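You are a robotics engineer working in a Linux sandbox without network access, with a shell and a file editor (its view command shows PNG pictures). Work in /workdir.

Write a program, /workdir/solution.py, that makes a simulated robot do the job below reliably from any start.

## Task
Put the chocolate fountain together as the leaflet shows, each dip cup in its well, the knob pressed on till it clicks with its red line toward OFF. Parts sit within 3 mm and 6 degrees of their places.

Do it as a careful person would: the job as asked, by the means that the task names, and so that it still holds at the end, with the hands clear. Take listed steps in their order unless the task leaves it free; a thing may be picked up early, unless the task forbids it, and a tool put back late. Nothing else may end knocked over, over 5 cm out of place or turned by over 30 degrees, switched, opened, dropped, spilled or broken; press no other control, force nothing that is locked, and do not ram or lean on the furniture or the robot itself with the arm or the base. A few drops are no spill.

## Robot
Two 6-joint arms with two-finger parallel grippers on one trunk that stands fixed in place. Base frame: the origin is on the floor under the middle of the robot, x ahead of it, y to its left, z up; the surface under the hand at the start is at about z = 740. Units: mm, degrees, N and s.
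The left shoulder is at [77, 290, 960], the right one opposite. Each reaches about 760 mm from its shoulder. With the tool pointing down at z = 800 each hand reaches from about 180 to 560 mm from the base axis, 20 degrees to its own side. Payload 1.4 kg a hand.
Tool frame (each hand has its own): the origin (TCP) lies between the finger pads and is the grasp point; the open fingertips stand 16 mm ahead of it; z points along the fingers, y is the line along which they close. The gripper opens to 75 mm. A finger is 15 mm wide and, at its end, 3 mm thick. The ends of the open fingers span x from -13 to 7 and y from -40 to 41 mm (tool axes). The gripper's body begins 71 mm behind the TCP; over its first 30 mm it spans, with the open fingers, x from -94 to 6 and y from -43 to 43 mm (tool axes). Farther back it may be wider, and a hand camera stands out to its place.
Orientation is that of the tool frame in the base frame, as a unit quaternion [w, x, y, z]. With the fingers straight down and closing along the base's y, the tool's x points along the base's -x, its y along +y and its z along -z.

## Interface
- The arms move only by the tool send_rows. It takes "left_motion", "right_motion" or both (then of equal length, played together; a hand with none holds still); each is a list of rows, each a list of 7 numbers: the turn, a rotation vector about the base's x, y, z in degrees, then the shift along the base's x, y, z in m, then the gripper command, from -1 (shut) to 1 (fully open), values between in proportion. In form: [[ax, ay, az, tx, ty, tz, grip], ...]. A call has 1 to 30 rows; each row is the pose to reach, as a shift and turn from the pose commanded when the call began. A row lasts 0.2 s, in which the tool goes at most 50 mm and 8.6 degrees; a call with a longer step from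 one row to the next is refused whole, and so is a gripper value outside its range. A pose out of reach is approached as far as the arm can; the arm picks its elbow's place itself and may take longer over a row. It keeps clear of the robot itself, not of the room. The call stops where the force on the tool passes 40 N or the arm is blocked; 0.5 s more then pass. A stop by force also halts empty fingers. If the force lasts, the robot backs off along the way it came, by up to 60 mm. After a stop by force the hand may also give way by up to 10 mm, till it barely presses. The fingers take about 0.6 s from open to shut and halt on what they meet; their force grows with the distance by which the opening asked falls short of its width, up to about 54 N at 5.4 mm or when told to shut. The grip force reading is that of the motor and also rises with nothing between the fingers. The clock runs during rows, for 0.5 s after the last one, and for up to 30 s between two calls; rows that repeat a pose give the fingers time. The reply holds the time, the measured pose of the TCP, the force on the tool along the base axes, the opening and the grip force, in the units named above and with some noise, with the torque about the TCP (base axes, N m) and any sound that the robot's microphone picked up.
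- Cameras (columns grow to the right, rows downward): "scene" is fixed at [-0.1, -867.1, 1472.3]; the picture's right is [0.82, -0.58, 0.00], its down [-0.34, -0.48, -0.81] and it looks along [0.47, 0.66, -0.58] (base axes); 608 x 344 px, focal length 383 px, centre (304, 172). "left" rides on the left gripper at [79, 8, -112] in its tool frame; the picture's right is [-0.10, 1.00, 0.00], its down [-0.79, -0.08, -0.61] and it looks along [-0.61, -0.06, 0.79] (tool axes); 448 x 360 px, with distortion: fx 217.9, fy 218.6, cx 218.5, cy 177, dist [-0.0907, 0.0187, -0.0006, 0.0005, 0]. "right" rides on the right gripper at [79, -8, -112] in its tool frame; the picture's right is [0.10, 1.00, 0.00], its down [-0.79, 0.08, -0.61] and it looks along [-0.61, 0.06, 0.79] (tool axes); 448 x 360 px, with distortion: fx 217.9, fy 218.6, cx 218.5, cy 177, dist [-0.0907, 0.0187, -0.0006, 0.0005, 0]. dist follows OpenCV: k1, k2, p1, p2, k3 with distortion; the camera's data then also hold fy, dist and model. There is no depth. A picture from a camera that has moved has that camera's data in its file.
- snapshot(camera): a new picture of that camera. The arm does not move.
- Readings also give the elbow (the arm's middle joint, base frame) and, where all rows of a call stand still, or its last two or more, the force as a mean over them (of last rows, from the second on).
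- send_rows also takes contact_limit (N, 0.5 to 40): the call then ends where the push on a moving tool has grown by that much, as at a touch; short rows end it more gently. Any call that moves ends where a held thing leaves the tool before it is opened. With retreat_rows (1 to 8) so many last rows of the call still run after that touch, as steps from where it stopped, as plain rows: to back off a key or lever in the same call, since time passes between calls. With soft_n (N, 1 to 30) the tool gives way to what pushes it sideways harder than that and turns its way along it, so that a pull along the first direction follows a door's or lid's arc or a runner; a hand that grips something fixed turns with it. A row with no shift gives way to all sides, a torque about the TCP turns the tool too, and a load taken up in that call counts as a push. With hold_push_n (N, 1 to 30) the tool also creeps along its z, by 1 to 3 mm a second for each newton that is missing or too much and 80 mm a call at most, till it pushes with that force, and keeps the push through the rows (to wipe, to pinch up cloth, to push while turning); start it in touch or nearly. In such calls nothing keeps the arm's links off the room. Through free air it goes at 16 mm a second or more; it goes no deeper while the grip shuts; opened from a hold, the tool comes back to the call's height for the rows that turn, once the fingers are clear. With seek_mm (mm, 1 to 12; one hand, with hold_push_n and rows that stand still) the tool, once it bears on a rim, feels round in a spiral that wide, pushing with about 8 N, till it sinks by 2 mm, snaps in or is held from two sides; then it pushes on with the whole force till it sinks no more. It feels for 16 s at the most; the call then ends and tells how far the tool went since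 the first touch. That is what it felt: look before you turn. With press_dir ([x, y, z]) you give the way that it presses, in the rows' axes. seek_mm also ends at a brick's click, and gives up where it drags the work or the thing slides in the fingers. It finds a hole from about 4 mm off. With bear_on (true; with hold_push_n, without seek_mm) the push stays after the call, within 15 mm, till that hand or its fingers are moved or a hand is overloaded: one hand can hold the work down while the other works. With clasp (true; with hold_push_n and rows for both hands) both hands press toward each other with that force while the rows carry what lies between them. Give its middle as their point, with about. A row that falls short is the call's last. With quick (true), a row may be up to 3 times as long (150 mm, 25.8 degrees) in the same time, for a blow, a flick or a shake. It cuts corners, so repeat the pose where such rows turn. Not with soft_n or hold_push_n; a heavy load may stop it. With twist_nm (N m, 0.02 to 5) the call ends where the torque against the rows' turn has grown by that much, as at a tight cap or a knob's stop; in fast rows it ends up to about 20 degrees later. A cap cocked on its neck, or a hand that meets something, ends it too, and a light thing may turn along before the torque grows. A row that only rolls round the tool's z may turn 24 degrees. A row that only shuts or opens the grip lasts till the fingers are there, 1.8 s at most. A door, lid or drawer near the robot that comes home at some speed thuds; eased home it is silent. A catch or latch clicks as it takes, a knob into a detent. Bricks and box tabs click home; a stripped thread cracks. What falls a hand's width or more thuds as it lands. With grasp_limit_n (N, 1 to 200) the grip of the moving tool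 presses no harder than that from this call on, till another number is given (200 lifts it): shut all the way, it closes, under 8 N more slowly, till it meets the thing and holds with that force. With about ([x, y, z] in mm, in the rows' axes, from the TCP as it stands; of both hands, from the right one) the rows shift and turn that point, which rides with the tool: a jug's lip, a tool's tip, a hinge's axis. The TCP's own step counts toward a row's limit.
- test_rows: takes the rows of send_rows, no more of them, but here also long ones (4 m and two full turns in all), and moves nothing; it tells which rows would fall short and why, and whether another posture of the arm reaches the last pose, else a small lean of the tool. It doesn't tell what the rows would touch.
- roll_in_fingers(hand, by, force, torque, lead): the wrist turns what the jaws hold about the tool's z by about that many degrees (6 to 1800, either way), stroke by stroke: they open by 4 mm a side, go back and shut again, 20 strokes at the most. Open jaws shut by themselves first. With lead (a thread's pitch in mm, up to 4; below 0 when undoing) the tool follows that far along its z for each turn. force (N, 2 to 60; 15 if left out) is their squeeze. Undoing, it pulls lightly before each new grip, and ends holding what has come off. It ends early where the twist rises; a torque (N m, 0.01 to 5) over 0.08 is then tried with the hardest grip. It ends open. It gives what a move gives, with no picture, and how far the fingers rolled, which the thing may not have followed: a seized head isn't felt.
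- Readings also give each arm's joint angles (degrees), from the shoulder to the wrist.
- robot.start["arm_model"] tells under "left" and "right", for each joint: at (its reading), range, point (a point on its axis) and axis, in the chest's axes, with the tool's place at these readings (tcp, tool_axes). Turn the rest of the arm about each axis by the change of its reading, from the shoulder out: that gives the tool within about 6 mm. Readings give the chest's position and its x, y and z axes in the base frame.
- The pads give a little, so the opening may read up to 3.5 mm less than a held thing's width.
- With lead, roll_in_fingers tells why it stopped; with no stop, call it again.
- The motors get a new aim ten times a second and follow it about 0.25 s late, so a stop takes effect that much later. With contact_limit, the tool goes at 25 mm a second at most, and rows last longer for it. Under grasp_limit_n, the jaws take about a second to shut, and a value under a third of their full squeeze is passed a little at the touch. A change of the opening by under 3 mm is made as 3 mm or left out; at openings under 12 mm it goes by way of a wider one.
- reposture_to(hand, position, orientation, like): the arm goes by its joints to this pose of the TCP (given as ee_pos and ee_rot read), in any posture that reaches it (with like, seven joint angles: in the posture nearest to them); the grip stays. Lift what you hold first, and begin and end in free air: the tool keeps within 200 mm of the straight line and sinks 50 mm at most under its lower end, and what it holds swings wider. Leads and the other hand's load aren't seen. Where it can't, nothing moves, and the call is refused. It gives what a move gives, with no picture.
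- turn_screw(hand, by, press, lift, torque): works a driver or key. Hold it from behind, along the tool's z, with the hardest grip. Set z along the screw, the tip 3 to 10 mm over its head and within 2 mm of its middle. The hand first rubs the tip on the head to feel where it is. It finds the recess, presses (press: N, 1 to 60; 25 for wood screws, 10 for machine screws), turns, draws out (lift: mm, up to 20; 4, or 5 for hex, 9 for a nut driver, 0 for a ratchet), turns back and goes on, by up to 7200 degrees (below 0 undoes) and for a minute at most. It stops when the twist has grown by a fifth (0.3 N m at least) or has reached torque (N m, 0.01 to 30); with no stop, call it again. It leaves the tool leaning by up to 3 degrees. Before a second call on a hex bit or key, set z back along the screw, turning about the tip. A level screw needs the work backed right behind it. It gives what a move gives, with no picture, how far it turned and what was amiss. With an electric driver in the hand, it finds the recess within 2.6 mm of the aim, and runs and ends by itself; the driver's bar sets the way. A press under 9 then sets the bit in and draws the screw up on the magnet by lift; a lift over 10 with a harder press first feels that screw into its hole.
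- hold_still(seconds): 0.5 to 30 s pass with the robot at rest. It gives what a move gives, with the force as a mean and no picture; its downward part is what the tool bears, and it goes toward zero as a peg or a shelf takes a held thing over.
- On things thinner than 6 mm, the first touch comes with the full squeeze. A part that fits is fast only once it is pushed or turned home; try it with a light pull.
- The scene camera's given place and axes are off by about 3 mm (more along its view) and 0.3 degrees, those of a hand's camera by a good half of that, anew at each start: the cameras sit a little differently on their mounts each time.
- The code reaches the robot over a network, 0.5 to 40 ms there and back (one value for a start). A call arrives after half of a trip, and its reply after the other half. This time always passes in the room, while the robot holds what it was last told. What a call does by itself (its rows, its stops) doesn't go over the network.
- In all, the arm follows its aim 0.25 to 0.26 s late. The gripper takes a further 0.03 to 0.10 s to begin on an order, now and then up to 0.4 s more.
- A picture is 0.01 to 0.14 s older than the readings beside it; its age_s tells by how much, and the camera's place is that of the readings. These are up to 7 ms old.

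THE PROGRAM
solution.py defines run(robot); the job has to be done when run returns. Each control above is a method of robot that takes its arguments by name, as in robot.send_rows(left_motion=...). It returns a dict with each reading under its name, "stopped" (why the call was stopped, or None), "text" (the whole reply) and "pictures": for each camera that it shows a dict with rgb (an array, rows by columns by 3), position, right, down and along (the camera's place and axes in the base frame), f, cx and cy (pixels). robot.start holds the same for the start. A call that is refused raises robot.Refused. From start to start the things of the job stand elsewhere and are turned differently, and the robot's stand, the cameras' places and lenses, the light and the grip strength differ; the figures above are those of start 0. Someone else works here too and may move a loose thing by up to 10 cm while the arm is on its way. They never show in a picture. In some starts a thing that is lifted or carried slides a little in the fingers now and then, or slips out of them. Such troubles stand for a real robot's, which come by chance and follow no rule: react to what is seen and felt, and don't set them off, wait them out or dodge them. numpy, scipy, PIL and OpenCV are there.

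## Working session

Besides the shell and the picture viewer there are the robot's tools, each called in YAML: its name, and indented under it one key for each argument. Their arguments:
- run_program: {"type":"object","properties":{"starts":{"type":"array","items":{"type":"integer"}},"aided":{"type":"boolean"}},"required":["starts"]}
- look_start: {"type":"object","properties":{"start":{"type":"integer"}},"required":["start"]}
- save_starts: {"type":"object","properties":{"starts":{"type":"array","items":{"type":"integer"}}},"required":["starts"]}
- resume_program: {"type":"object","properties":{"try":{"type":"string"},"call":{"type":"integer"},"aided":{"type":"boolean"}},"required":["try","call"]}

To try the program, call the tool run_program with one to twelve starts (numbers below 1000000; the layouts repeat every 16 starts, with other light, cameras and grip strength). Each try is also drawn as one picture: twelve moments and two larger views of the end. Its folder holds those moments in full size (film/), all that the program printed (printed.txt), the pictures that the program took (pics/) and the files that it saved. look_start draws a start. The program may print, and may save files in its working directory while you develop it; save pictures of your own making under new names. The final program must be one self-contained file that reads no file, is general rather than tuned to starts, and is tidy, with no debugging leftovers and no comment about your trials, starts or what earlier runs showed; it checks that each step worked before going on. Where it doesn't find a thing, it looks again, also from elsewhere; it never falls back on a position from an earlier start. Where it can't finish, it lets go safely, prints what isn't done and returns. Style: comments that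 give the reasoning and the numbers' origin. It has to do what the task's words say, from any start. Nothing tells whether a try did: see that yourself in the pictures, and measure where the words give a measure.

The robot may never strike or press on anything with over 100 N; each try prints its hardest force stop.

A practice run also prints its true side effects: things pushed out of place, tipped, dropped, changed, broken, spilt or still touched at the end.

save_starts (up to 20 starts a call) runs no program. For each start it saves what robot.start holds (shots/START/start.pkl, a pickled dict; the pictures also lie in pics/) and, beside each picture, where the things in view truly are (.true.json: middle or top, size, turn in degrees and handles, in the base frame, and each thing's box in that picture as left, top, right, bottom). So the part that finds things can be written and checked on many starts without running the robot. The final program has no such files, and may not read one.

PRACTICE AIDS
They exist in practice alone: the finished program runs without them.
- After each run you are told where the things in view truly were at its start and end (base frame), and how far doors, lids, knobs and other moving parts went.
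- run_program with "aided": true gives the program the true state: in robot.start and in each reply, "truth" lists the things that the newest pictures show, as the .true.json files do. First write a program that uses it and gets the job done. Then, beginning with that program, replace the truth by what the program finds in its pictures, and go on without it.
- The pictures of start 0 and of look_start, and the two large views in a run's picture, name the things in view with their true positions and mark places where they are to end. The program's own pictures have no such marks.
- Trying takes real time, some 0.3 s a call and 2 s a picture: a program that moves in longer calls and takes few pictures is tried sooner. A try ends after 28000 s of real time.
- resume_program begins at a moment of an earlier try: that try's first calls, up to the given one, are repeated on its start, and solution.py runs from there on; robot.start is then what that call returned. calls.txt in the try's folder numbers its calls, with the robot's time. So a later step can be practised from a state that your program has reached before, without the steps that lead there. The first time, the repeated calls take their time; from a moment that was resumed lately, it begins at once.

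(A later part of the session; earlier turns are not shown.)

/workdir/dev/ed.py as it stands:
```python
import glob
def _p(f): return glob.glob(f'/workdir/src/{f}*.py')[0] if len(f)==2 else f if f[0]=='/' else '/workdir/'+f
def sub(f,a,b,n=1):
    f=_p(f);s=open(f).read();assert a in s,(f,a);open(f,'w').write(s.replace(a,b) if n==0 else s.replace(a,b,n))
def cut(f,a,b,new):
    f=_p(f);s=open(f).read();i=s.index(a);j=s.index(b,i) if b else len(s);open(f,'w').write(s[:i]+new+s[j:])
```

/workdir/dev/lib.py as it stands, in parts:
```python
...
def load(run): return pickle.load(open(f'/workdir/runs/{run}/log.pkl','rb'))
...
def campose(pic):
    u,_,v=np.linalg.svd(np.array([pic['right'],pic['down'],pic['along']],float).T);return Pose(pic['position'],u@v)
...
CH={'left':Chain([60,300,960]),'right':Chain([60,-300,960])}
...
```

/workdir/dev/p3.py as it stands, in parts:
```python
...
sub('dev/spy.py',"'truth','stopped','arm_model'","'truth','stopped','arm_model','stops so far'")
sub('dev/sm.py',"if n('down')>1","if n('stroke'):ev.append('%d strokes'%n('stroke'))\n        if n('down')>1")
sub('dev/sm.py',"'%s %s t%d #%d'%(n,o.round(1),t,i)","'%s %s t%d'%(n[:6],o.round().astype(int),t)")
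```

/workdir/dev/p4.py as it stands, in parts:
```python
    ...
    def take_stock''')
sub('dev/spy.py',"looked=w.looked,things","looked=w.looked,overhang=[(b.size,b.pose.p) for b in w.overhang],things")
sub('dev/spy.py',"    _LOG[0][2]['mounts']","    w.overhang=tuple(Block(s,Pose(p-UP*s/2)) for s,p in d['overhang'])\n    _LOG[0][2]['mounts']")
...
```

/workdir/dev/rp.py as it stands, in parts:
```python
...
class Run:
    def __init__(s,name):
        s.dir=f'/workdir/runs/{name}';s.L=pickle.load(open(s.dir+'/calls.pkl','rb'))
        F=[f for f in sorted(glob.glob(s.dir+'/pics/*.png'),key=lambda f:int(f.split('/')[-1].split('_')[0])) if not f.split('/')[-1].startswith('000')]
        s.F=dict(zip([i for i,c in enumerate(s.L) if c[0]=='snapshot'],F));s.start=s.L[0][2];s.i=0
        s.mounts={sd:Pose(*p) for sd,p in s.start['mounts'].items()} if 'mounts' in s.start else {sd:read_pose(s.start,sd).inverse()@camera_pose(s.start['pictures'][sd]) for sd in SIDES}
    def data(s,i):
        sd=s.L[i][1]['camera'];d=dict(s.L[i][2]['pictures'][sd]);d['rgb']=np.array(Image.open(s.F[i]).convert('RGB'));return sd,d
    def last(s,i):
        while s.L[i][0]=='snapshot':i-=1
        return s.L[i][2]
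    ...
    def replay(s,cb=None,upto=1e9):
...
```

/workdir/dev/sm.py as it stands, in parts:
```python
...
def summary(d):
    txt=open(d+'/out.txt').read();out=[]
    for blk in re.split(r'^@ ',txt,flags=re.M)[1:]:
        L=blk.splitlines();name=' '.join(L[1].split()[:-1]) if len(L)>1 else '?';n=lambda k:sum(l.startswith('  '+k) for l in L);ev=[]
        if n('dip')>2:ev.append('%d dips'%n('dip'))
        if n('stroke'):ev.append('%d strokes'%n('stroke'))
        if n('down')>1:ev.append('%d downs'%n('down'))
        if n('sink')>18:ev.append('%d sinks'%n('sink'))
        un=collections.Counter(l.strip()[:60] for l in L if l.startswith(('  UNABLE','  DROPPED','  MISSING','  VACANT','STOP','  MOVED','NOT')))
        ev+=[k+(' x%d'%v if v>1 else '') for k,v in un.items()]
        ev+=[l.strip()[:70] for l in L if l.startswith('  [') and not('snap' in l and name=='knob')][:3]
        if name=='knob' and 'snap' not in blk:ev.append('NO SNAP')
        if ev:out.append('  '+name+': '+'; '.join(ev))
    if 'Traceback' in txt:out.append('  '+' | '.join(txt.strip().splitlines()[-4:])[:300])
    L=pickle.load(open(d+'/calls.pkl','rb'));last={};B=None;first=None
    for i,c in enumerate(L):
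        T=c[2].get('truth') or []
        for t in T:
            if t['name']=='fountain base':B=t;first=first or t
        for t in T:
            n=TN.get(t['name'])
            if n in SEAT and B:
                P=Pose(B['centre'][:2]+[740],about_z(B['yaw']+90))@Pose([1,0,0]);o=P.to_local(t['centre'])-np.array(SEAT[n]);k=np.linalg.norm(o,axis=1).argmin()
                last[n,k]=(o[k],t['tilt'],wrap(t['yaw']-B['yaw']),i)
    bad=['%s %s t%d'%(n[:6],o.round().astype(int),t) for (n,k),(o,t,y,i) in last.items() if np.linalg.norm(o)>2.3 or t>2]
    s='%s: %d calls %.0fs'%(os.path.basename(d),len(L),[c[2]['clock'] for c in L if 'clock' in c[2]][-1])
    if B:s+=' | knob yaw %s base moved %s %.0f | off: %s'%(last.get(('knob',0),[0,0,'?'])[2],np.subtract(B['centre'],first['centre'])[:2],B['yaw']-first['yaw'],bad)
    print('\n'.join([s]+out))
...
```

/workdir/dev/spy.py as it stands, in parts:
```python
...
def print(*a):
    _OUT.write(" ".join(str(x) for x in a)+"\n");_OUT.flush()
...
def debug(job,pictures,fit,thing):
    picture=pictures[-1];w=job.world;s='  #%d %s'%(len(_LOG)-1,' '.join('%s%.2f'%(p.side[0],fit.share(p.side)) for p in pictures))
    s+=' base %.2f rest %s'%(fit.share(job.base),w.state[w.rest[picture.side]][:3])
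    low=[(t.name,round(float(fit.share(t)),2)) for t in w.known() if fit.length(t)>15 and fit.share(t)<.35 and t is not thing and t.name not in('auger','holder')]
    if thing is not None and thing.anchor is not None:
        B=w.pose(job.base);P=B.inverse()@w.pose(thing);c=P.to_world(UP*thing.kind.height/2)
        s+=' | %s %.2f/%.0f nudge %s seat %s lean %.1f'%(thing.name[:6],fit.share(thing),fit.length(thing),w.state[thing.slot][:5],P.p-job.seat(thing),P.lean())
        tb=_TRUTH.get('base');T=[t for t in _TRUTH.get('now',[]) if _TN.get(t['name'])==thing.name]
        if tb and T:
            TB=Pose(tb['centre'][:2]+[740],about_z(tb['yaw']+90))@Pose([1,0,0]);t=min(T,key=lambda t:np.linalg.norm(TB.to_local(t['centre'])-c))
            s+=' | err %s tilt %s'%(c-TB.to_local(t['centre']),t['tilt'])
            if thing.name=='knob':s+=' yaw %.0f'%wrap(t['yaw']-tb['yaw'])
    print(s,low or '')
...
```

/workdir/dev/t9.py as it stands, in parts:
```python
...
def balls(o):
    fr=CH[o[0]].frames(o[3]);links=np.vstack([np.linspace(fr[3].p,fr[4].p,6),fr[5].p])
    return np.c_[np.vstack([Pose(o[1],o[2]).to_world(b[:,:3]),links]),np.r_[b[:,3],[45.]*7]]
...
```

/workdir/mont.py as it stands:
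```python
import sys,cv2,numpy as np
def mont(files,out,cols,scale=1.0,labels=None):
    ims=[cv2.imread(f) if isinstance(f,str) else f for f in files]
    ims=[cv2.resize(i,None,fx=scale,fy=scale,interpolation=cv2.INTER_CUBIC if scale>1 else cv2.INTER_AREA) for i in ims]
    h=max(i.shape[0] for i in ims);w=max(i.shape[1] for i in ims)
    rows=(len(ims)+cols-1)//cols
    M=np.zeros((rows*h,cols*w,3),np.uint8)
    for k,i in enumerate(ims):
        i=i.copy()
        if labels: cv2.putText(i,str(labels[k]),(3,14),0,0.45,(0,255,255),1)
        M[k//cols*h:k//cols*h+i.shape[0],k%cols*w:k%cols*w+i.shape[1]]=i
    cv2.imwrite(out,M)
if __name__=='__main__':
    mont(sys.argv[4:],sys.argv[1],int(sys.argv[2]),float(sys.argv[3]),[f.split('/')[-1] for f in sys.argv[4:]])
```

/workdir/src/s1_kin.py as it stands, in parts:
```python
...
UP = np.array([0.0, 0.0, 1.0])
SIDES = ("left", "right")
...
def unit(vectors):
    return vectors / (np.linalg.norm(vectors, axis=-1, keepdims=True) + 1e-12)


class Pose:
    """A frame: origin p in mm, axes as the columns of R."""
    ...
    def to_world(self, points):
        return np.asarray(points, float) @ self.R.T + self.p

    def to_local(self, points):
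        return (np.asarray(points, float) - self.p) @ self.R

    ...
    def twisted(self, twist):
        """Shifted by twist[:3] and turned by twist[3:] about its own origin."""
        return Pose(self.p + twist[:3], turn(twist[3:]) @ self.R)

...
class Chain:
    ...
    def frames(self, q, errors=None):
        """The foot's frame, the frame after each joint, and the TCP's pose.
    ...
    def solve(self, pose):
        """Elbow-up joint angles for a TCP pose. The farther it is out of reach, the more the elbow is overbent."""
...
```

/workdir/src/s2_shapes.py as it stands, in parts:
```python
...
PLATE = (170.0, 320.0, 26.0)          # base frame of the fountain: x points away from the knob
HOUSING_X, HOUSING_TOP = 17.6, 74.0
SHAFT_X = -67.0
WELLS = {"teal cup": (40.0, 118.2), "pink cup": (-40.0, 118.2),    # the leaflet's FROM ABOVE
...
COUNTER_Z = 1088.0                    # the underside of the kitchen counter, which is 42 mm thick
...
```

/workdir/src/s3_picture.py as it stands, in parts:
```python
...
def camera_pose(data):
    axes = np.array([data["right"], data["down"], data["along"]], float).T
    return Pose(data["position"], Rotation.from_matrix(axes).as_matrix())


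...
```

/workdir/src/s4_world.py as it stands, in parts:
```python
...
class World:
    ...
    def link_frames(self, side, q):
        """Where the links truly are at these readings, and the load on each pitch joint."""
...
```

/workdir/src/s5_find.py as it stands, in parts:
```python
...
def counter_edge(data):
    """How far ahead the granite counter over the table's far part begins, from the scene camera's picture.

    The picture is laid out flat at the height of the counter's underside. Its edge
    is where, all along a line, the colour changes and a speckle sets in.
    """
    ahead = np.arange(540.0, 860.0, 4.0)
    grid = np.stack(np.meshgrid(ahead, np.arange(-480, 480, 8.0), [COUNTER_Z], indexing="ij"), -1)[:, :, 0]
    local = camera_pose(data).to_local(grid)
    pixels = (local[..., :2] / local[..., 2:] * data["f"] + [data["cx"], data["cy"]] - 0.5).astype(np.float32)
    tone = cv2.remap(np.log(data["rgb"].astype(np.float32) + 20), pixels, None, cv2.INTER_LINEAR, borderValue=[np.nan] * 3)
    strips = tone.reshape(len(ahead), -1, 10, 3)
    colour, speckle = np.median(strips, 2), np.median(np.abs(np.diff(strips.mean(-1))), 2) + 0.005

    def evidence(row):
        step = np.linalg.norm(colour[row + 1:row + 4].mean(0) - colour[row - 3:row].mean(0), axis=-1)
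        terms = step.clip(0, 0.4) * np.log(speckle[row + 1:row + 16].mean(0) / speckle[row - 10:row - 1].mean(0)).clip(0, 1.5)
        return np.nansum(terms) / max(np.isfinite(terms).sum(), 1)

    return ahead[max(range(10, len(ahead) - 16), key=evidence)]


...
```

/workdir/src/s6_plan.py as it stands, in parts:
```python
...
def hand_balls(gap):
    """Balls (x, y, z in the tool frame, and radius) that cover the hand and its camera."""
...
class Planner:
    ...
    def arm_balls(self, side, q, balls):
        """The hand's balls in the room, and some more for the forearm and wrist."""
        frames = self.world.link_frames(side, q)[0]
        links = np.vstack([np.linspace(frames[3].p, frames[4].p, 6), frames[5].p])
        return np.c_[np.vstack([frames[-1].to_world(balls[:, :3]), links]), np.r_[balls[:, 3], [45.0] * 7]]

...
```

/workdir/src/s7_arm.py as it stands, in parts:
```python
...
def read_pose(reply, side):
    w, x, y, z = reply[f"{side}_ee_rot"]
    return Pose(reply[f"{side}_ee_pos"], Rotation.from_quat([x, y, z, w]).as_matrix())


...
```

```bash
cd /workdir; awk '/^@ 2 /,/MISSING/' runs/033_start47/out.txt | grep -v "jump?" | cut -c1-210 | head -20; echo ======43; awk '/^@ 4 /,/MISSING/' runs/033_start43/out.txt | grep -v "jump?" | cut -c1-330 | head -12; grep counter runs/033_start4[35]/out.txt; echo ======45; awk '/^@ 6 /,/^@ 7/' runs/033_start45/out.txt | grep -v "jump?" | cut -c1-210 | head -12; echo; grep -H DROPPED runs/0[23]*/out.txt | cut -c1-150; cat dev/z10.py
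```

```text
@ 2 call 75
pink cup 129.8
  direct 4.1 take [1000000.       0.] leave [4.2 4.2]
  plan 4.1 right [ 24.  319.8 392.8] None
  sightings [(array([-1.7, -0.2,  0. ]), np.float64(0.87))]
  #77 r0.74 base 0.00 rest [-0.   0.3 -0. ] | pink c 0.84/61 nudge [-1.4  3.2  0.   0.   0. ] seat [  36.6 -598.3  -12. ] lean 0.0 | err [4.1 2.1 0.5] tilt 0 
  settle 1 [ 0.6 -0.1  2.1] [0.3 0.1 0. ]
  #79 r0.28 base 0.00 rest [ 0.3  0.1 -0. ] | pink c 0.10/76 nudge [-1.4  3.2  0.   0.   0. ] seat [  36.6 -598.2  -12. ] lean 0.0 | err [48.1 65.   0.5] tilt 0 
  VACANT pink cup 0.09892822662727933
pink c 0.25
  settle 2 [-0.  -0.3  0.4] [ 0.2 -0.1  0.3]
  #82 r0.11 base 0.00 rest [ 0.1  0.1 -0. ] | pink c 0.11/76 nudge [-0.2  0.6  0.   0.   0. ] seat [  -8.1 -662.5  -12. ] lean 0.0 | err [41.5 53.3  0.5] tilt 0 
  VACANT pink cup 0.11300552253988777
pink c 0.2
  [83] {'heard': 'thud'}
  settle 1 [-0.1  0.8  0.4] [-0.3  0.3  0.1]
  #84 r0.17 base 0.00 rest [-0.2  0.1 -0.1] | pink c 0.09/76 nudge [-1.6  2.8  0.   0.   0. ] seat [ -47.9 -714.2  -12. ] lean 0.0 | err [ 129.  -529.2  720.5] tilt 46 
  settle 2 [-0.2  0.9 -2.2] [ 0.   0.  -0.2]
  gap 0.0 12.0
  UNABLE the fingers did not close on it
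======43
@ 4 call 218
yellow cup 399.1
  direct 4.1 take [1000000.        0.1] leave [4.2 4.1]
  plan 4.1 right [ 26.9 350.3 393. ] None
  [219] {'the right forearm leant on something, up to 19 N': ''}
STOP stopped in row 27 (right hand): the arm was blocked; the commanded pose is now the measured one []
  UNABLE the arm was stopped on its way
yellow cup 409.5
  direct 4.1 take [1000000.        0.1] leave [4.2 4.1]
  plan 4.1 right [ 26.9 350.3 393. ] None
  [220] {'the right forearm leant on something, up to 32 N': ''}
  sightings [(array([-2.2,  0.6,  0. ]), np.float64(0.96))]
runs/033_start43/out.txt:counter 675.0
runs/033_start45/out.txt:counter 695.0
======45
@ 6 call 197
long sleeve 301.3
  direct 15.2 take [      7.7 1000000. ] leave [5.4 6.2]
  plan 15.2 left [ 49.9  -4.6 330.9] None
  sightings []
  #199 l0.82 base 0.00 rest [-0.5 -0.5 -0.3] | long s 0.82/101 nudge [ 0.8 -1.1  0.   0.   0. ] seat [ 164.4  260.3 -116. ] lean 0.0 | err [ 1.3  0.8 -0. ] tilt 0 
  settle 2 [-0.1  0.3 -2.6] [ 0.2 -0.1 -0.1]
  #202 l0.57 base 0.00 rest [-0.1 -0.4 -0.1] | long s 0.86/64 nudge [ 1.2 -1.5  0.   0.   0. ] seat [ 164.8  260.  -116. ] lean 0.0 | err [ 1.7  0.5 -0. ] tilt 0 [('short sleeve', 0.32)]
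  settle 1 [ 0.8 -0.4 -0.1] [ 0.   0.1 -0.1]
  gap 40.6 54.4
  local [ 1.4  0.2 -0.1] [-0.8 -0.  -0.6]
  #206 l0.82 base 0.00 rest [ 0.1 -0.2 -0.1] | long s 0.96/70 nudge [-0.6 -0.2  1.1 -0.3  1.3] seat [163.1 259.  -93.6] lean 1.6 | err [ 1.8 -1.2  1.4] tilt 1 [('short sleeve', 0.31)]

runs/020_start3/out.txt:  DROPPED from [476.5 233.3 825.9] [([452.0, 325.0, 769.0], 0)]
runs/029_start38/out.txt:  DROPPED from [621.9   9.8 777. ] [([617.0, 0.0, 787.0], 90)]
runs/029_start40/out.txt:  DROPPED from [401.2 405.3 814.2] [([396.0, 399.0, 769.0], 0)]
runs/029_start40/out.txt:  DROPPED from [ 520.3 -232.7  811.6] [([515.0, -238.0, 864.0], 1)]
runs/033_start37/out.txt:  DROPPED from [430.6 262.9 873.1] [([181.0, 237.0, 24.0], 20)]
from rp import *
R=Run(sys.argv[1]);side=sys.argv[2]
for i in map(int,sys.argv[3:]):
    w=R.replay(None,i-1);r=R.L[i][2];q=CH[side].solve(read_pose(r,side));w.q[side]=q
    print(i,R.L[i][0],r['stopped'],'q',q,'read',r[side+'_joint angles'],'F',r[side+'_force'],'M',r[side+'_moment'],'elbow',r[side+'_elbow'],'hand',w.hand(side).p,w.hand(side).R[:,2])
    pl=Planner(w);B=pl.arm_balls(side,q,hand_balls(round(r[side+'_finger_gap'])))
    for t in w.known():
        for s in t.kind.solids:
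            d=s.distance((w.pose(t)@s.pose).to_local(B[:,:3]))-B[:,3]
            if d.min()<40:print('  ',t.name,w.pose(t).p,round(d.min(),1),B[d.argmin()],d.argmin(),len(B))
    for s,P in FURNITURE:
        d=s.distance(P.to_local(B[:,:3]))-B[:,3]
        if d.min()<60:print('  furn',P.p,round(d.min(),1),B[d.argmin()])
    print('  truth',[(t['name'],t['centre'],t['tilt']) for c in R.L[i-3:i+8] for t in c[2].get('truth') or [] if 'auger' in t['name']][::3])
```

```bash
cd /workdir/dev; export OMP_NUM_THREADS=1 OPENBLAS_NUM_THREADS=1; sed -i 's/for s,P in FURNITURE:/for s,P in [(b,b.pose) for b in FURNITURE]:/' z10.py; python3 z10.py 033_start43 right 218 219 220 2>&1 | cut -c1-330; python3 z10.py 033_start45 left 205 207 2>&1 | cut -c1-330; python3 - <<'E'
from lib import *
o=[]
for s in(43,45):
    o.append(cv2.resize(cv2.imread(f'../runs/033_start{s}/pics/000_scene.png'),None,fx=1.5,fy=1.5))
mont(o,'../v/a.png',2,.9,[43,45])
E
ls ../runs/033_start43/film
```

```text
Traceback (most recent call last):
  File "/workdir/dev/z10.py", line 4, in <module>
    w=R.replay(None,i-1);r=R.L[i][2];q=CH[side].solve(read_pose(r,side));w.q[side]=q
                                                      ~~~~~~~~~^^^^^^^^
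  File "/workdir/src/s7_arm.py", line 18, in read_pose
    w, x, y, z = reply[f"{side}_ee_rot"]
                 ~~~~~^^^^^^^^^^^^^^^^^^
KeyError: 'right_ee_rot'
205 send_rows None q [-3.57 67.46 53.48  6.78 -1.66  1.49] read [3.6, 67.5, 0.0, 53.4, 6.8, 88.3, -1.5] F [7.5, -1.7, -2.2] M [0.02, -0.04, -0.07] elbow [322.9, 283.0, 1061.1] hand [721.13 270.89 795.22] [ 0.76 -0.06 -0.65]
   long sleeve [725.61 270.57 761.5 ] -0.3 [727.1  250.17 779.38   0.  ] 78 220
   short sleeve [623.26 279.36 740.  ] 34.2 [574.44 291.17 808.29  17.  ] 211 220
  furn [650.   0. 720.] 39.4 [726.86 247.18 779.38   0.  ]
  truth [('fountain auger', [612.0, -346.0, 864.0], 0), ('fountain auger', [612.0, -346.0, 864.0], 0), ('fountain auger', [612.0, -346.0, 864.0], 0), ('fountain auger', [612.0, -346.0, 864.0], 0)]
207 send_rows None q [-30.97  25.64 101.75  -1.64   0.6   -0.71] read [30.9, 25.7, 0.0, 101.7, -1.6, 90.5, 0.7] F [-1.6, 1.0, -2.8] M [0.03, -0.09, 0.05] elbow [174.7, 230.9, 1197.9] hand [518.64  43.79 910.33] [ 0.69 -0.37 -0.62]
   basin [521.97  41.32 806.23] 30.9 [515.94  22.   894.74   0.  ] 78 220
   long sleeve [523.12  41.37 877.83] -0.1 [515.94  22.   894.74   0.  ] 78 220
  truth [('fountain auger', [612.0, -346.0, 864.0], 0), ('fountain auger', [612.0, -346.0, 864.0], 0), ('fountain auger', [612.0, -346.0, 864.0], 0), ('fountain auger', [612.0, -346.0, 864.0], 0)]
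00_0s.png
01_34s.png
02_58s.png
03_85s.png
04_112s.png
05_144s.png
06_181s.png
07_228s.png
08_293s.png
09_399s.png
10_500s.png
11_621s.png
```

View /workdir/v/a.png

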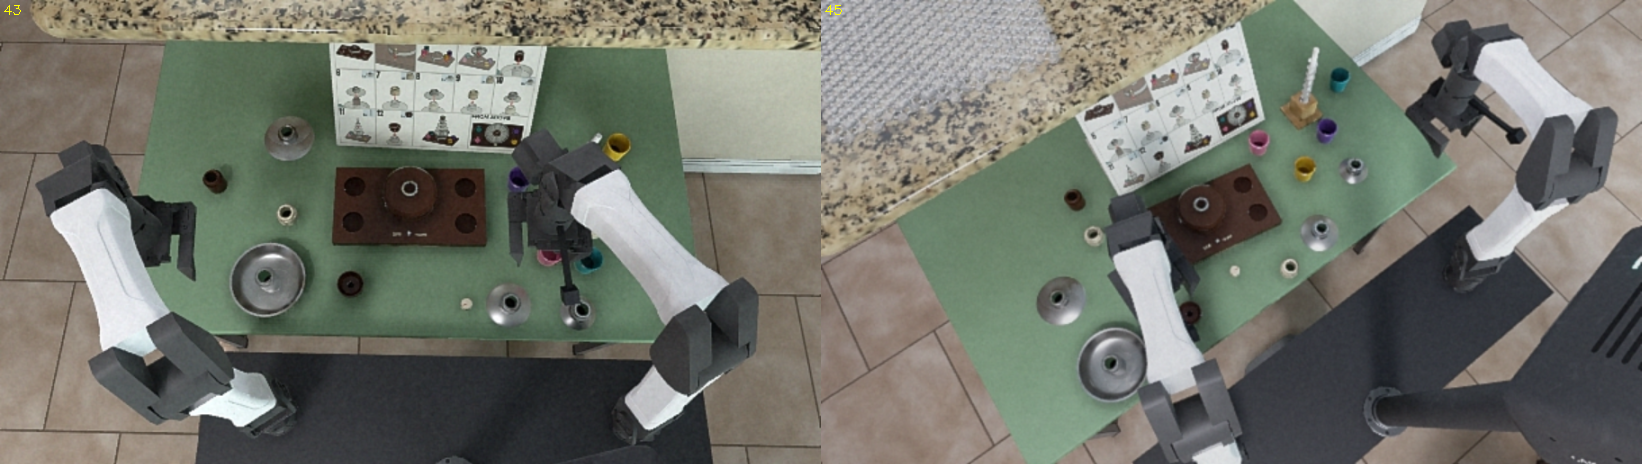

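View /workdir/runs/033_start43/film.png

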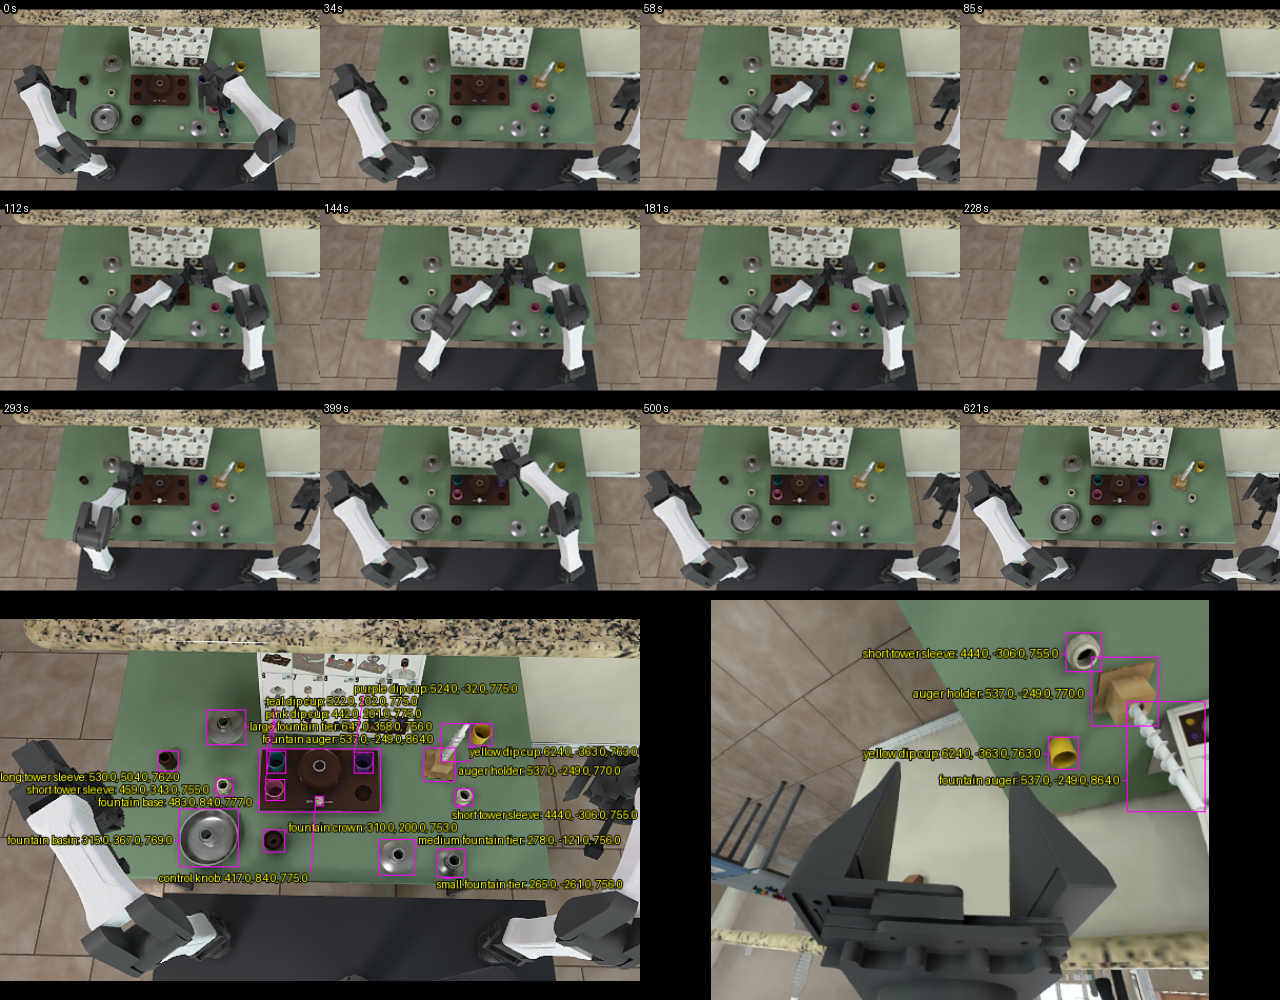

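```bash
cd /workdir/dev; export OMP_NUM_THREADS=1 OPENBLAS_NUM_THREADS=1; cat > z20.py <<'E'
from rp import *
def show(name,side,calls):
    R=Run(name);print(name,'scene cam',R.start['pictures']['scene']['position'])
    for i in calls:
        r=R.L[i][2];prev=R.last(i-1);A=read_pose(prev,side);rows=np.array(R.L[i][1][side+'_motion']);w=R.replay(None,i-1)
        print(i,{k:v for k,v in r.items() if 'leant' in k or k=='stopped'},len(rows),'F',r[side+'_force'])
        for k,P in [(k,A.twisted(np.r_[row[3:6]*1000,row[:3]])) for k,row in list(enumerate(rows))[::3]]+[('end',read_pose(r,side))]:
            q=CH[side].solve(P);F=w.link_frames(side,q)[0]
            print('  ',k,'tcp',F[-1].p.round(),'tilt %.0f'%(180-q[1:4].sum()),'pitchj',F[4].p.round(),'yawj',F[5].p.round(),'motor',F[5].to_world([0,0,70]).round())
show('033_start43','right',[219,220]);show('033_start45','left',[207])
E
python3 z20.py
```

```text
033_start43 scene cam [  70.1   76.7 1849.9]
219 {'stopped': 'stopped in row 27 (right hand): the arm was blocked; the commanded pose is now the measured one', 'the right forearm leant on something, up to 19 N': ''} 27 F [-1.4, 0.4, -0.5]
   0 tcp [489. -71. 889.] tilt 29 pitchj [ 433.  -99. 1126.] yawj [ 462.  -84. 1059.] motor [ 518.  -54. 1089.]
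   3 tcp [441. -97. 889.] tilt 29 pitchj [ 384. -125. 1125.] yawj [ 413. -110. 1059.] motor [ 469.  -80. 1089.]
   6 tcp [ 366. -136.  888.] tilt 29 pitchj [ 310. -164. 1125.] yawj [ 339. -150. 1058.] motor [ 395. -120. 1088.]
   9 tcp [ 374. -170.  887.] tilt 29 pitchj [ 314. -193. 1123.] yawj [ 345. -181. 1057.] motor [ 403. -156. 1087.]
   12 tcp [ 398. -263.  884.] tilt 29 pitchj [ 331. -270. 1119.] yawj [ 364. -267. 1053.] motor [ 427. -259. 1084.]
   15 tcp [ 396. -351.  881.] tilt 30 pitchj [ 326. -341. 1115.] yawj [ 361. -346. 1050.] motor [ 422. -355. 1082.]
   18 tcp [ 425. -364.  879.] tilt 30 pitchj [ 359. -353. 1114.] yawj [ 392. -359. 1048.] motor [ 454. -369. 1079.]
   21 tcp [ 514. -380.  878.] tilt 30 pitchj [ 448. -369. 1114.] yawj [ 481. -375. 1047.] motor [ 543. -385. 1079.]
   24 tcp [ 560. -388.  878.] tilt 30 pitchj [ 494. -377. 1113.] yawj [ 527. -383. 1047.] motor [ 589. -393. 1079.]
   end tcp [ 558. -386.  888.] tilt 31 pitchj [ 488. -375. 1122.] yawj [ 522. -381. 1056.] motor [ 584. -391. 1089.]
220 {'stopped': None, 'the right forearm leant on something, up to 32 N': ''} 4 F [-27.5, 2.8, -0.3]
   0 tcp [ 558. -388.  886.] tilt 30 pitchj [ 490. -376. 1120.] yawj [ 524. -382. 1055.] motor [ 585. -392. 1086.]
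   3 tcp [ 572. -388.  882.] tilt 30 pitchj [ 504. -378. 1117.] yawj [ 537. -383. 1051.] motor [ 599. -393. 1083.]
   end tcp [ 539. -382.  890.] tilt 25 pitchj [ 494. -375. 1131.] yawj [ 521. -379. 1062.] motor [ 586. -390. 1088.]
033_start45 scene cam [ 121.9  251.  1856.6]
207 {'stopped': None, 'the left forearm leant on something, up to 27 N': ''} 23 F [-1.6, 1.0, -2.8]
   0 tcp [721. 271. 797.] tilt 52 pitchj [569. 280. 985.] yawj [624. 278. 938.] motor [670. 276. 991.]
   3 tcp [720. 271. 865.] tilt 52 pitchj [ 568.  280. 1053.] yawj [ 624.  278. 1006.] motor [ 669.  276. 1059.]
   6 tcp [720. 271. 888.] tilt 52 pitchj [ 568.  280. 1076.] yawj [ 623.  278. 1029.] motor [ 669.  276. 1082.]
   9 tcp [713. 254. 887.] tilt 52 pitchj [ 561.  267. 1075.] yawj [ 616.  263. 1028.] motor [ 662.  260. 1081.]
   12 tcp [697. 226. 889.] tilt 52 pitchj [ 545.  245. 1076.] yawj [ 600.  239. 1030.] motor [ 645.  234. 1083.]
   15 tcp [663. 177. 893.] tilt 53 pitchj [ 512.  208. 1079.] yawj [ 567.  197. 1033.] motor [ 611.  188. 1087.]
   18 tcp [598. 104. 900.] tilt 53 pitchj [ 451.  156. 1085.] yawj [ 504.  137. 1039.] motor [ 546.  121. 1093.]
   21 tcp [524.  46. 906.] tilt 54 pitchj [ 385.  120. 1090.] yawj [ 435.   93. 1044.] motor [ 473.   71. 1099.]
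   end tcp [519.  44. 910.] tilt 54 pitchj [ 379.  119. 1093.] yawj [ 429.   92. 1048.] motor [ 466.   70. 1102.]
```

save_starts:
  starts: [59,75,91,107,123,48,49,50,51,52,53,54,55,56,57,58,60,61,62,63]

```text
shots/59: start.pkl, pics/000_scene.true.json, pics/000_right.true.json, pics/000_left.true.json
shots/75: start.pkl, pics/000_scene.true.json, pics/000_right.true.json, pics/000_left.true.json
shots/91: start.pkl, pics/000_scene.true.json, pics/000_right.true.json, pics/000_left.true.json
shots/107: start.pkl, pics/000_scene.true.json, pics/000_right.true.json, pics/000_left.true.json
shots/123: start.pkl, pics/000_scene.true.json, pics/000_right.true.json, pics/000_left.true.json
shots/48: start.pkl, pics/000_scene.true.json, pics/000_right.true.json, pics/000_left.true.json
shots/49: start.pkl, pics/000_scene.true.json, pics/000_right.true.json, pics/000_left.true.json
shots/50: start.pkl, pics/000_scene.true.json, pics/000_right.true.json, pics/000_left.true.json
shots/51: start.pkl, pics/000_scene.true.json, pics/000_right.true.json, pics/000_left.true.json
shots/52: start.pkl, pics/000_scene.true.json, pics/000_right.true.json, pics/000_left.true.json
shots/53: start.pkl, pics/000_scene.true.json, pics/000_right.true.json, pics/000_left.true.json
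shots/54: start.pkl, pics/000_scene.true.json, pics/000_right.true.json, pics/000_left.true.json
shots/55: start.pkl, pics/000_scene.true.json, pics/000_right.true.json, pics/000_left.true.json
shots/56: start.pkl, pics/000_scene.true.json, pics/000_right.true.json, pics/000_left.true.json
shots/57: start.pkl, pics/000_scene.true.json, pics/000_right.true.json, pics/000_left.true.json
shots/58: start.pkl, pics/000_scene.true.json, pics/000_right.true.json, pics/000_left.true.json
shots/60: start.pkl, pics/000_scene.true.json, pics/000_right.true.json, pics/000_left.true.json
shots/61: start.pkl, pics/000_scene.true.json, pics/000_right.true.json, pics/000_left.true.json
shots/62: start.pkl, pics/000_scene.true.json, pics/000_right.true.json, pics/000_left.true.json
shots/63: start.pkl, pics/000_scene.true.json, pics/000_right.true.json, pics/000_left.true.json
```

```bash
cd /workdir/dev; export OMP_NUM_THREADS=1 OPENBLAS_NUM_THREADS=1; cat > z21.py <<'E'
from lib import *
o=[];nm=[];C=[]
for d in glob.glob('../shots/*'):
    st=pickle.load(open(d+'/start.pkl','rb'));j=st['pictures']['scene'];cam=campose(j)
    for side in SIDES:
        q=CH[side].solve(read_pose(st,side));F=CH[side].frames(q);ray=unit(F[5].p-cam.p);l=cam.to_local(F[5].p);u=l[:2]/l[2]*j['f']+[j['cx'],j['cy']]
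        if 70<u[0]<538 and 70<u[1]<274:C.append((abs(ray@F[4].R[:,1])*(j['f']/l[2])**.5,d,side))
for _,d,side in sorted(C)[::-1][:6]:
    st=pickle.load(open(d+'/start.pkl','rb'));j=st['pictures']['scene'];cam=campose(j);q=CH[side].solve(read_pose(st,side));F=CH[side].frames(q)
    im=cv2.resize((255*(j['rgb'][...,::-1]/255.)**.7).astype(np.uint8),None,fx=4,fy=4,interpolation=cv2.INTER_CUBIC)
    def pr(p):l=cam.to_local(p);return (l[:2]/l[2]*j['f']+[j['cx'],j['cy']])*4,4*j['f']/l[2]
    B=[(p,45,(0,255,0)) for p in list(np.linspace(F[3].p,F[4].p,6))+[F[5].p]]+[(F[5].to_world([0,0,70]),45,(0,0,255))]+[(F[-1].to_world(b[:3]),b[3],(255,255,0)) for b in hand_balls(75)[-7:]]
    for p,r,c in B:u,s=pr(p);cv2.circle(im,tuple(u.astype(int).tolist()),int(r*s),c,1);cv2.circle(im,tuple(u.astype(int).tolist()),2,c,-1)
    u=pr(F[5].p)[0].astype(int);o.append(im[u[1]-270:u[1]+270,u[0]-270:u[0]+270]);nm.append(d[9:]+side)
mont(o,'../v/a.png',3,1,nm)
E
python3 z21.py
```

```text
(no output)
```

View /workdir/v/a.png

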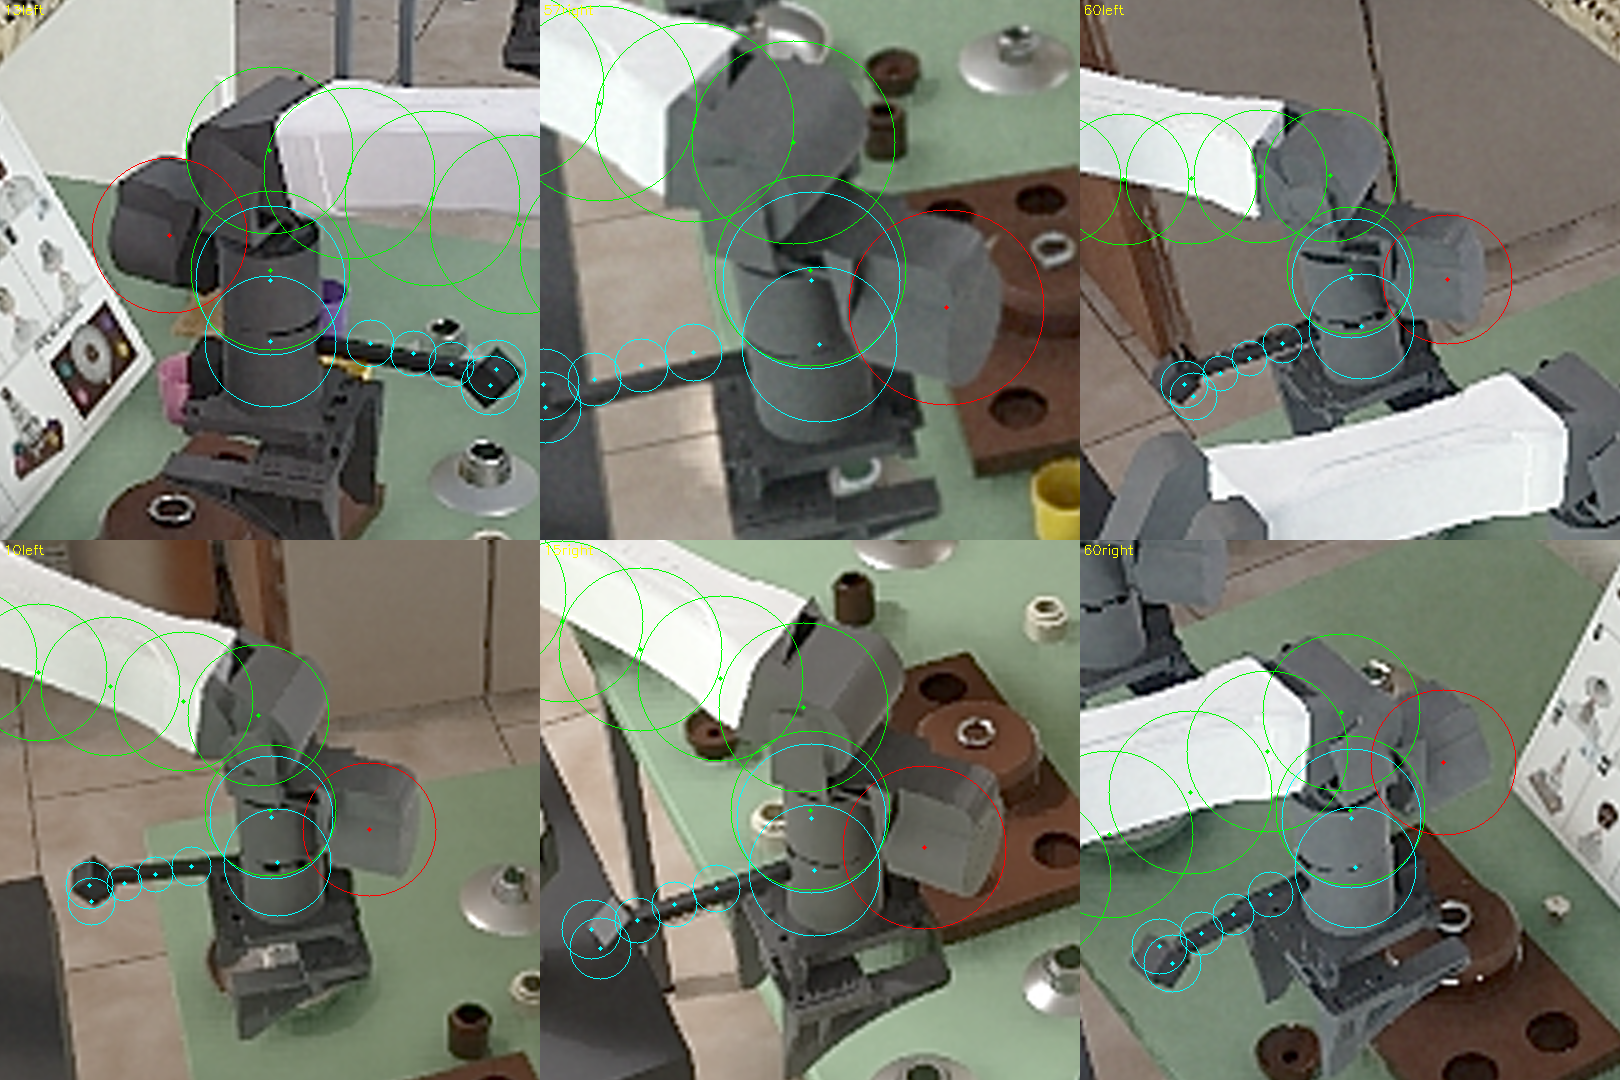

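```bash
cd /workdir/dev; export OMP_NUM_THREADS=1 OPENBLAS_NUM_THREADS=1; python3 - <<'E'
from ed import *
sub('s6','''frames[4].p, 6), frames[5].p])
        return np.c_[np.vstack([frames[-1].to_world(balls[:, :3]), links]), np.r_[balls[:, 3], [45.0] * 7]]''','''frames[4].p, 6), frames[5].to_world([0 * UP, 70 * UP])])
        return np.c_[np.vstack([frames[-1].to_world(balls[:, :3]), links]), np.r_[balls[:, 3], [45.0] * len(links)]]''')
sub('s6','and some more for the forearm and wrist."""','and some more for the forearm, the wrist and the motor that stands out from it."""')
sub('s2','HOUSING_X, HOUSING_TOP = 17.6, 74.0\nSHAFT_X = -67.0','HOUSING_X, HOUSING_TOP = 18.0, 74.0\nSHAFT_X = -66.2')
sub('dev/spy.py','@Pose([1,0,0]);t=min',';t=min')
sub('dev/sm.py','@Pose([1,0,0]);o=',';o=')
sub('dev/sm.py','17.6','18',0);sub('dev/sm.py','-67','-66')
E
cat > z13.py <<'E'
from lib import *
def profile(data):
    ahead = np.arange(540.0, 860.0, 4.0)
    grid = np.stack(np.meshgrid(ahead, np.arange(-480, 480, 8.0), [COUNTER_Z], indexing="ij"), -1)[:, :, 0]
    local = camera_pose(data).to_local(grid)
    pixels = (local[..., :2] / local[..., 2:] * data["f"] + [data["cx"], data["cy"]] - 0.5).astype(np.float32)
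    tone = cv2.remap(np.log(data["rgb"].astype(np.float32) + 20), pixels, None, cv2.INTER_LINEAR, borderValue=[np.nan] * 3)
    strips = tone.reshape(len(ahead), -1, 10, 3)
    colour, speckle = np.median(strips, 2), np.median(np.abs(np.diff(strips.mean(-1))), 2) + 0.005
    def evidence(row):
        step = np.linalg.norm(colour[row + 1:row + 4].mean(0) - colour[row - 3:row].mean(0), axis=-1)
        terms = step.clip(0, 0.4) * np.log(speckle[row + 1:row + 16].mean(0) / speckle[row - 10:row - 1].mean(0)).clip(0, 1.5)
        return np.nansum(terms) / max(np.isfinite(terms).sum(), 1)
    rows=range(10, len(ahead) - 16)
    return ahead[10:-16],np.array([evidence(r) for r in rows]),np.nan_to_num(np.exp(tone)-20)
D={}
for d in glob.glob('../shots/*'):D[int(d[9:])]=pickle.load(open(d+'/start.pkl','rb'))['pictures']['scene']
for d in sorted(glob.glob('../runs/008*')+glob.glob('../runs/009*'))+sorted(glob.glob('../runs/029*')+glob.glob('../runs/025*')+glob.glob('../runs/033*')):
    j=json.load(open(d+'/pics/000_scene.json')) if glob.glob(d+'/pics/000_scene.json') else pickle.load(open(d+'/calls.pkl','rb'))[0][2]['pictures']['scene']
    j['rgb']=cv2.imread(d+'/pics/000_scene.png')[...,::-1];D[int(d.split('start')[1])]=j
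E_=[702,690,745,692,692,694,740,690,690,684,690,635,698,690,696,696]
if __name__=='__main__':
  o=[];nm=[]
  for s in sorted(D):
    x,e,im=profile(D[s]);b=x[e.argmax()];r=e[np.abs(x-E_[s%16])<14].max()/e.max();n=e[x<E_[s%16]-24].max()/e.max()
    if abs(b-E_[s%16])>14 or n>.6:
        print(s,E_[s%16],b,'true peak %.2f nearer %.2f'%(r,n),np.round(D[s]['position']));o.append(cv2.resize(im[::-1,::-1,::-1].clip(0,255).astype(np.uint8),None,fx=3,fy=3));nm.append(s)
  print(len(D));mont(o,'../v/a.png',4,1,nm)
E
python3 z13.py
```

```text
2 745 744.0 true peak 1.00 nearer 0.96 [ 132.  833. 1475.]
5 694 644.0 true peak 0.92 nearer 1.00 [  -6. -753. 1611.]
18 745 744.0 true peak 1.00 nearer 0.65 [  -6. 1153. 1574.]
31 696 688.0 true peak 1.00 nearer 0.61 [ -452. -1480.  1852.]
43 635 680.0 true peak 0.97 nearer 0.30 [  70.   77. 1850.]
47 696 708.0 true peak 1.00 nearer 0.77 [ -329. -1049.  1758.]
55 690 712.0 true peak 0.71 nearer 0.63 [ 142.  870. 1471.]
58 690 676.0 true peak 0.89 nearer 0.62 [-575.  821. 2132.]
61 690 740.0 true peak 0.33 nearer 0.36 [ 232.  957. 1125.]
75 635 612.0 true peak 0.86 nearer 0.88 [  45.  792. 1482.]
67
```

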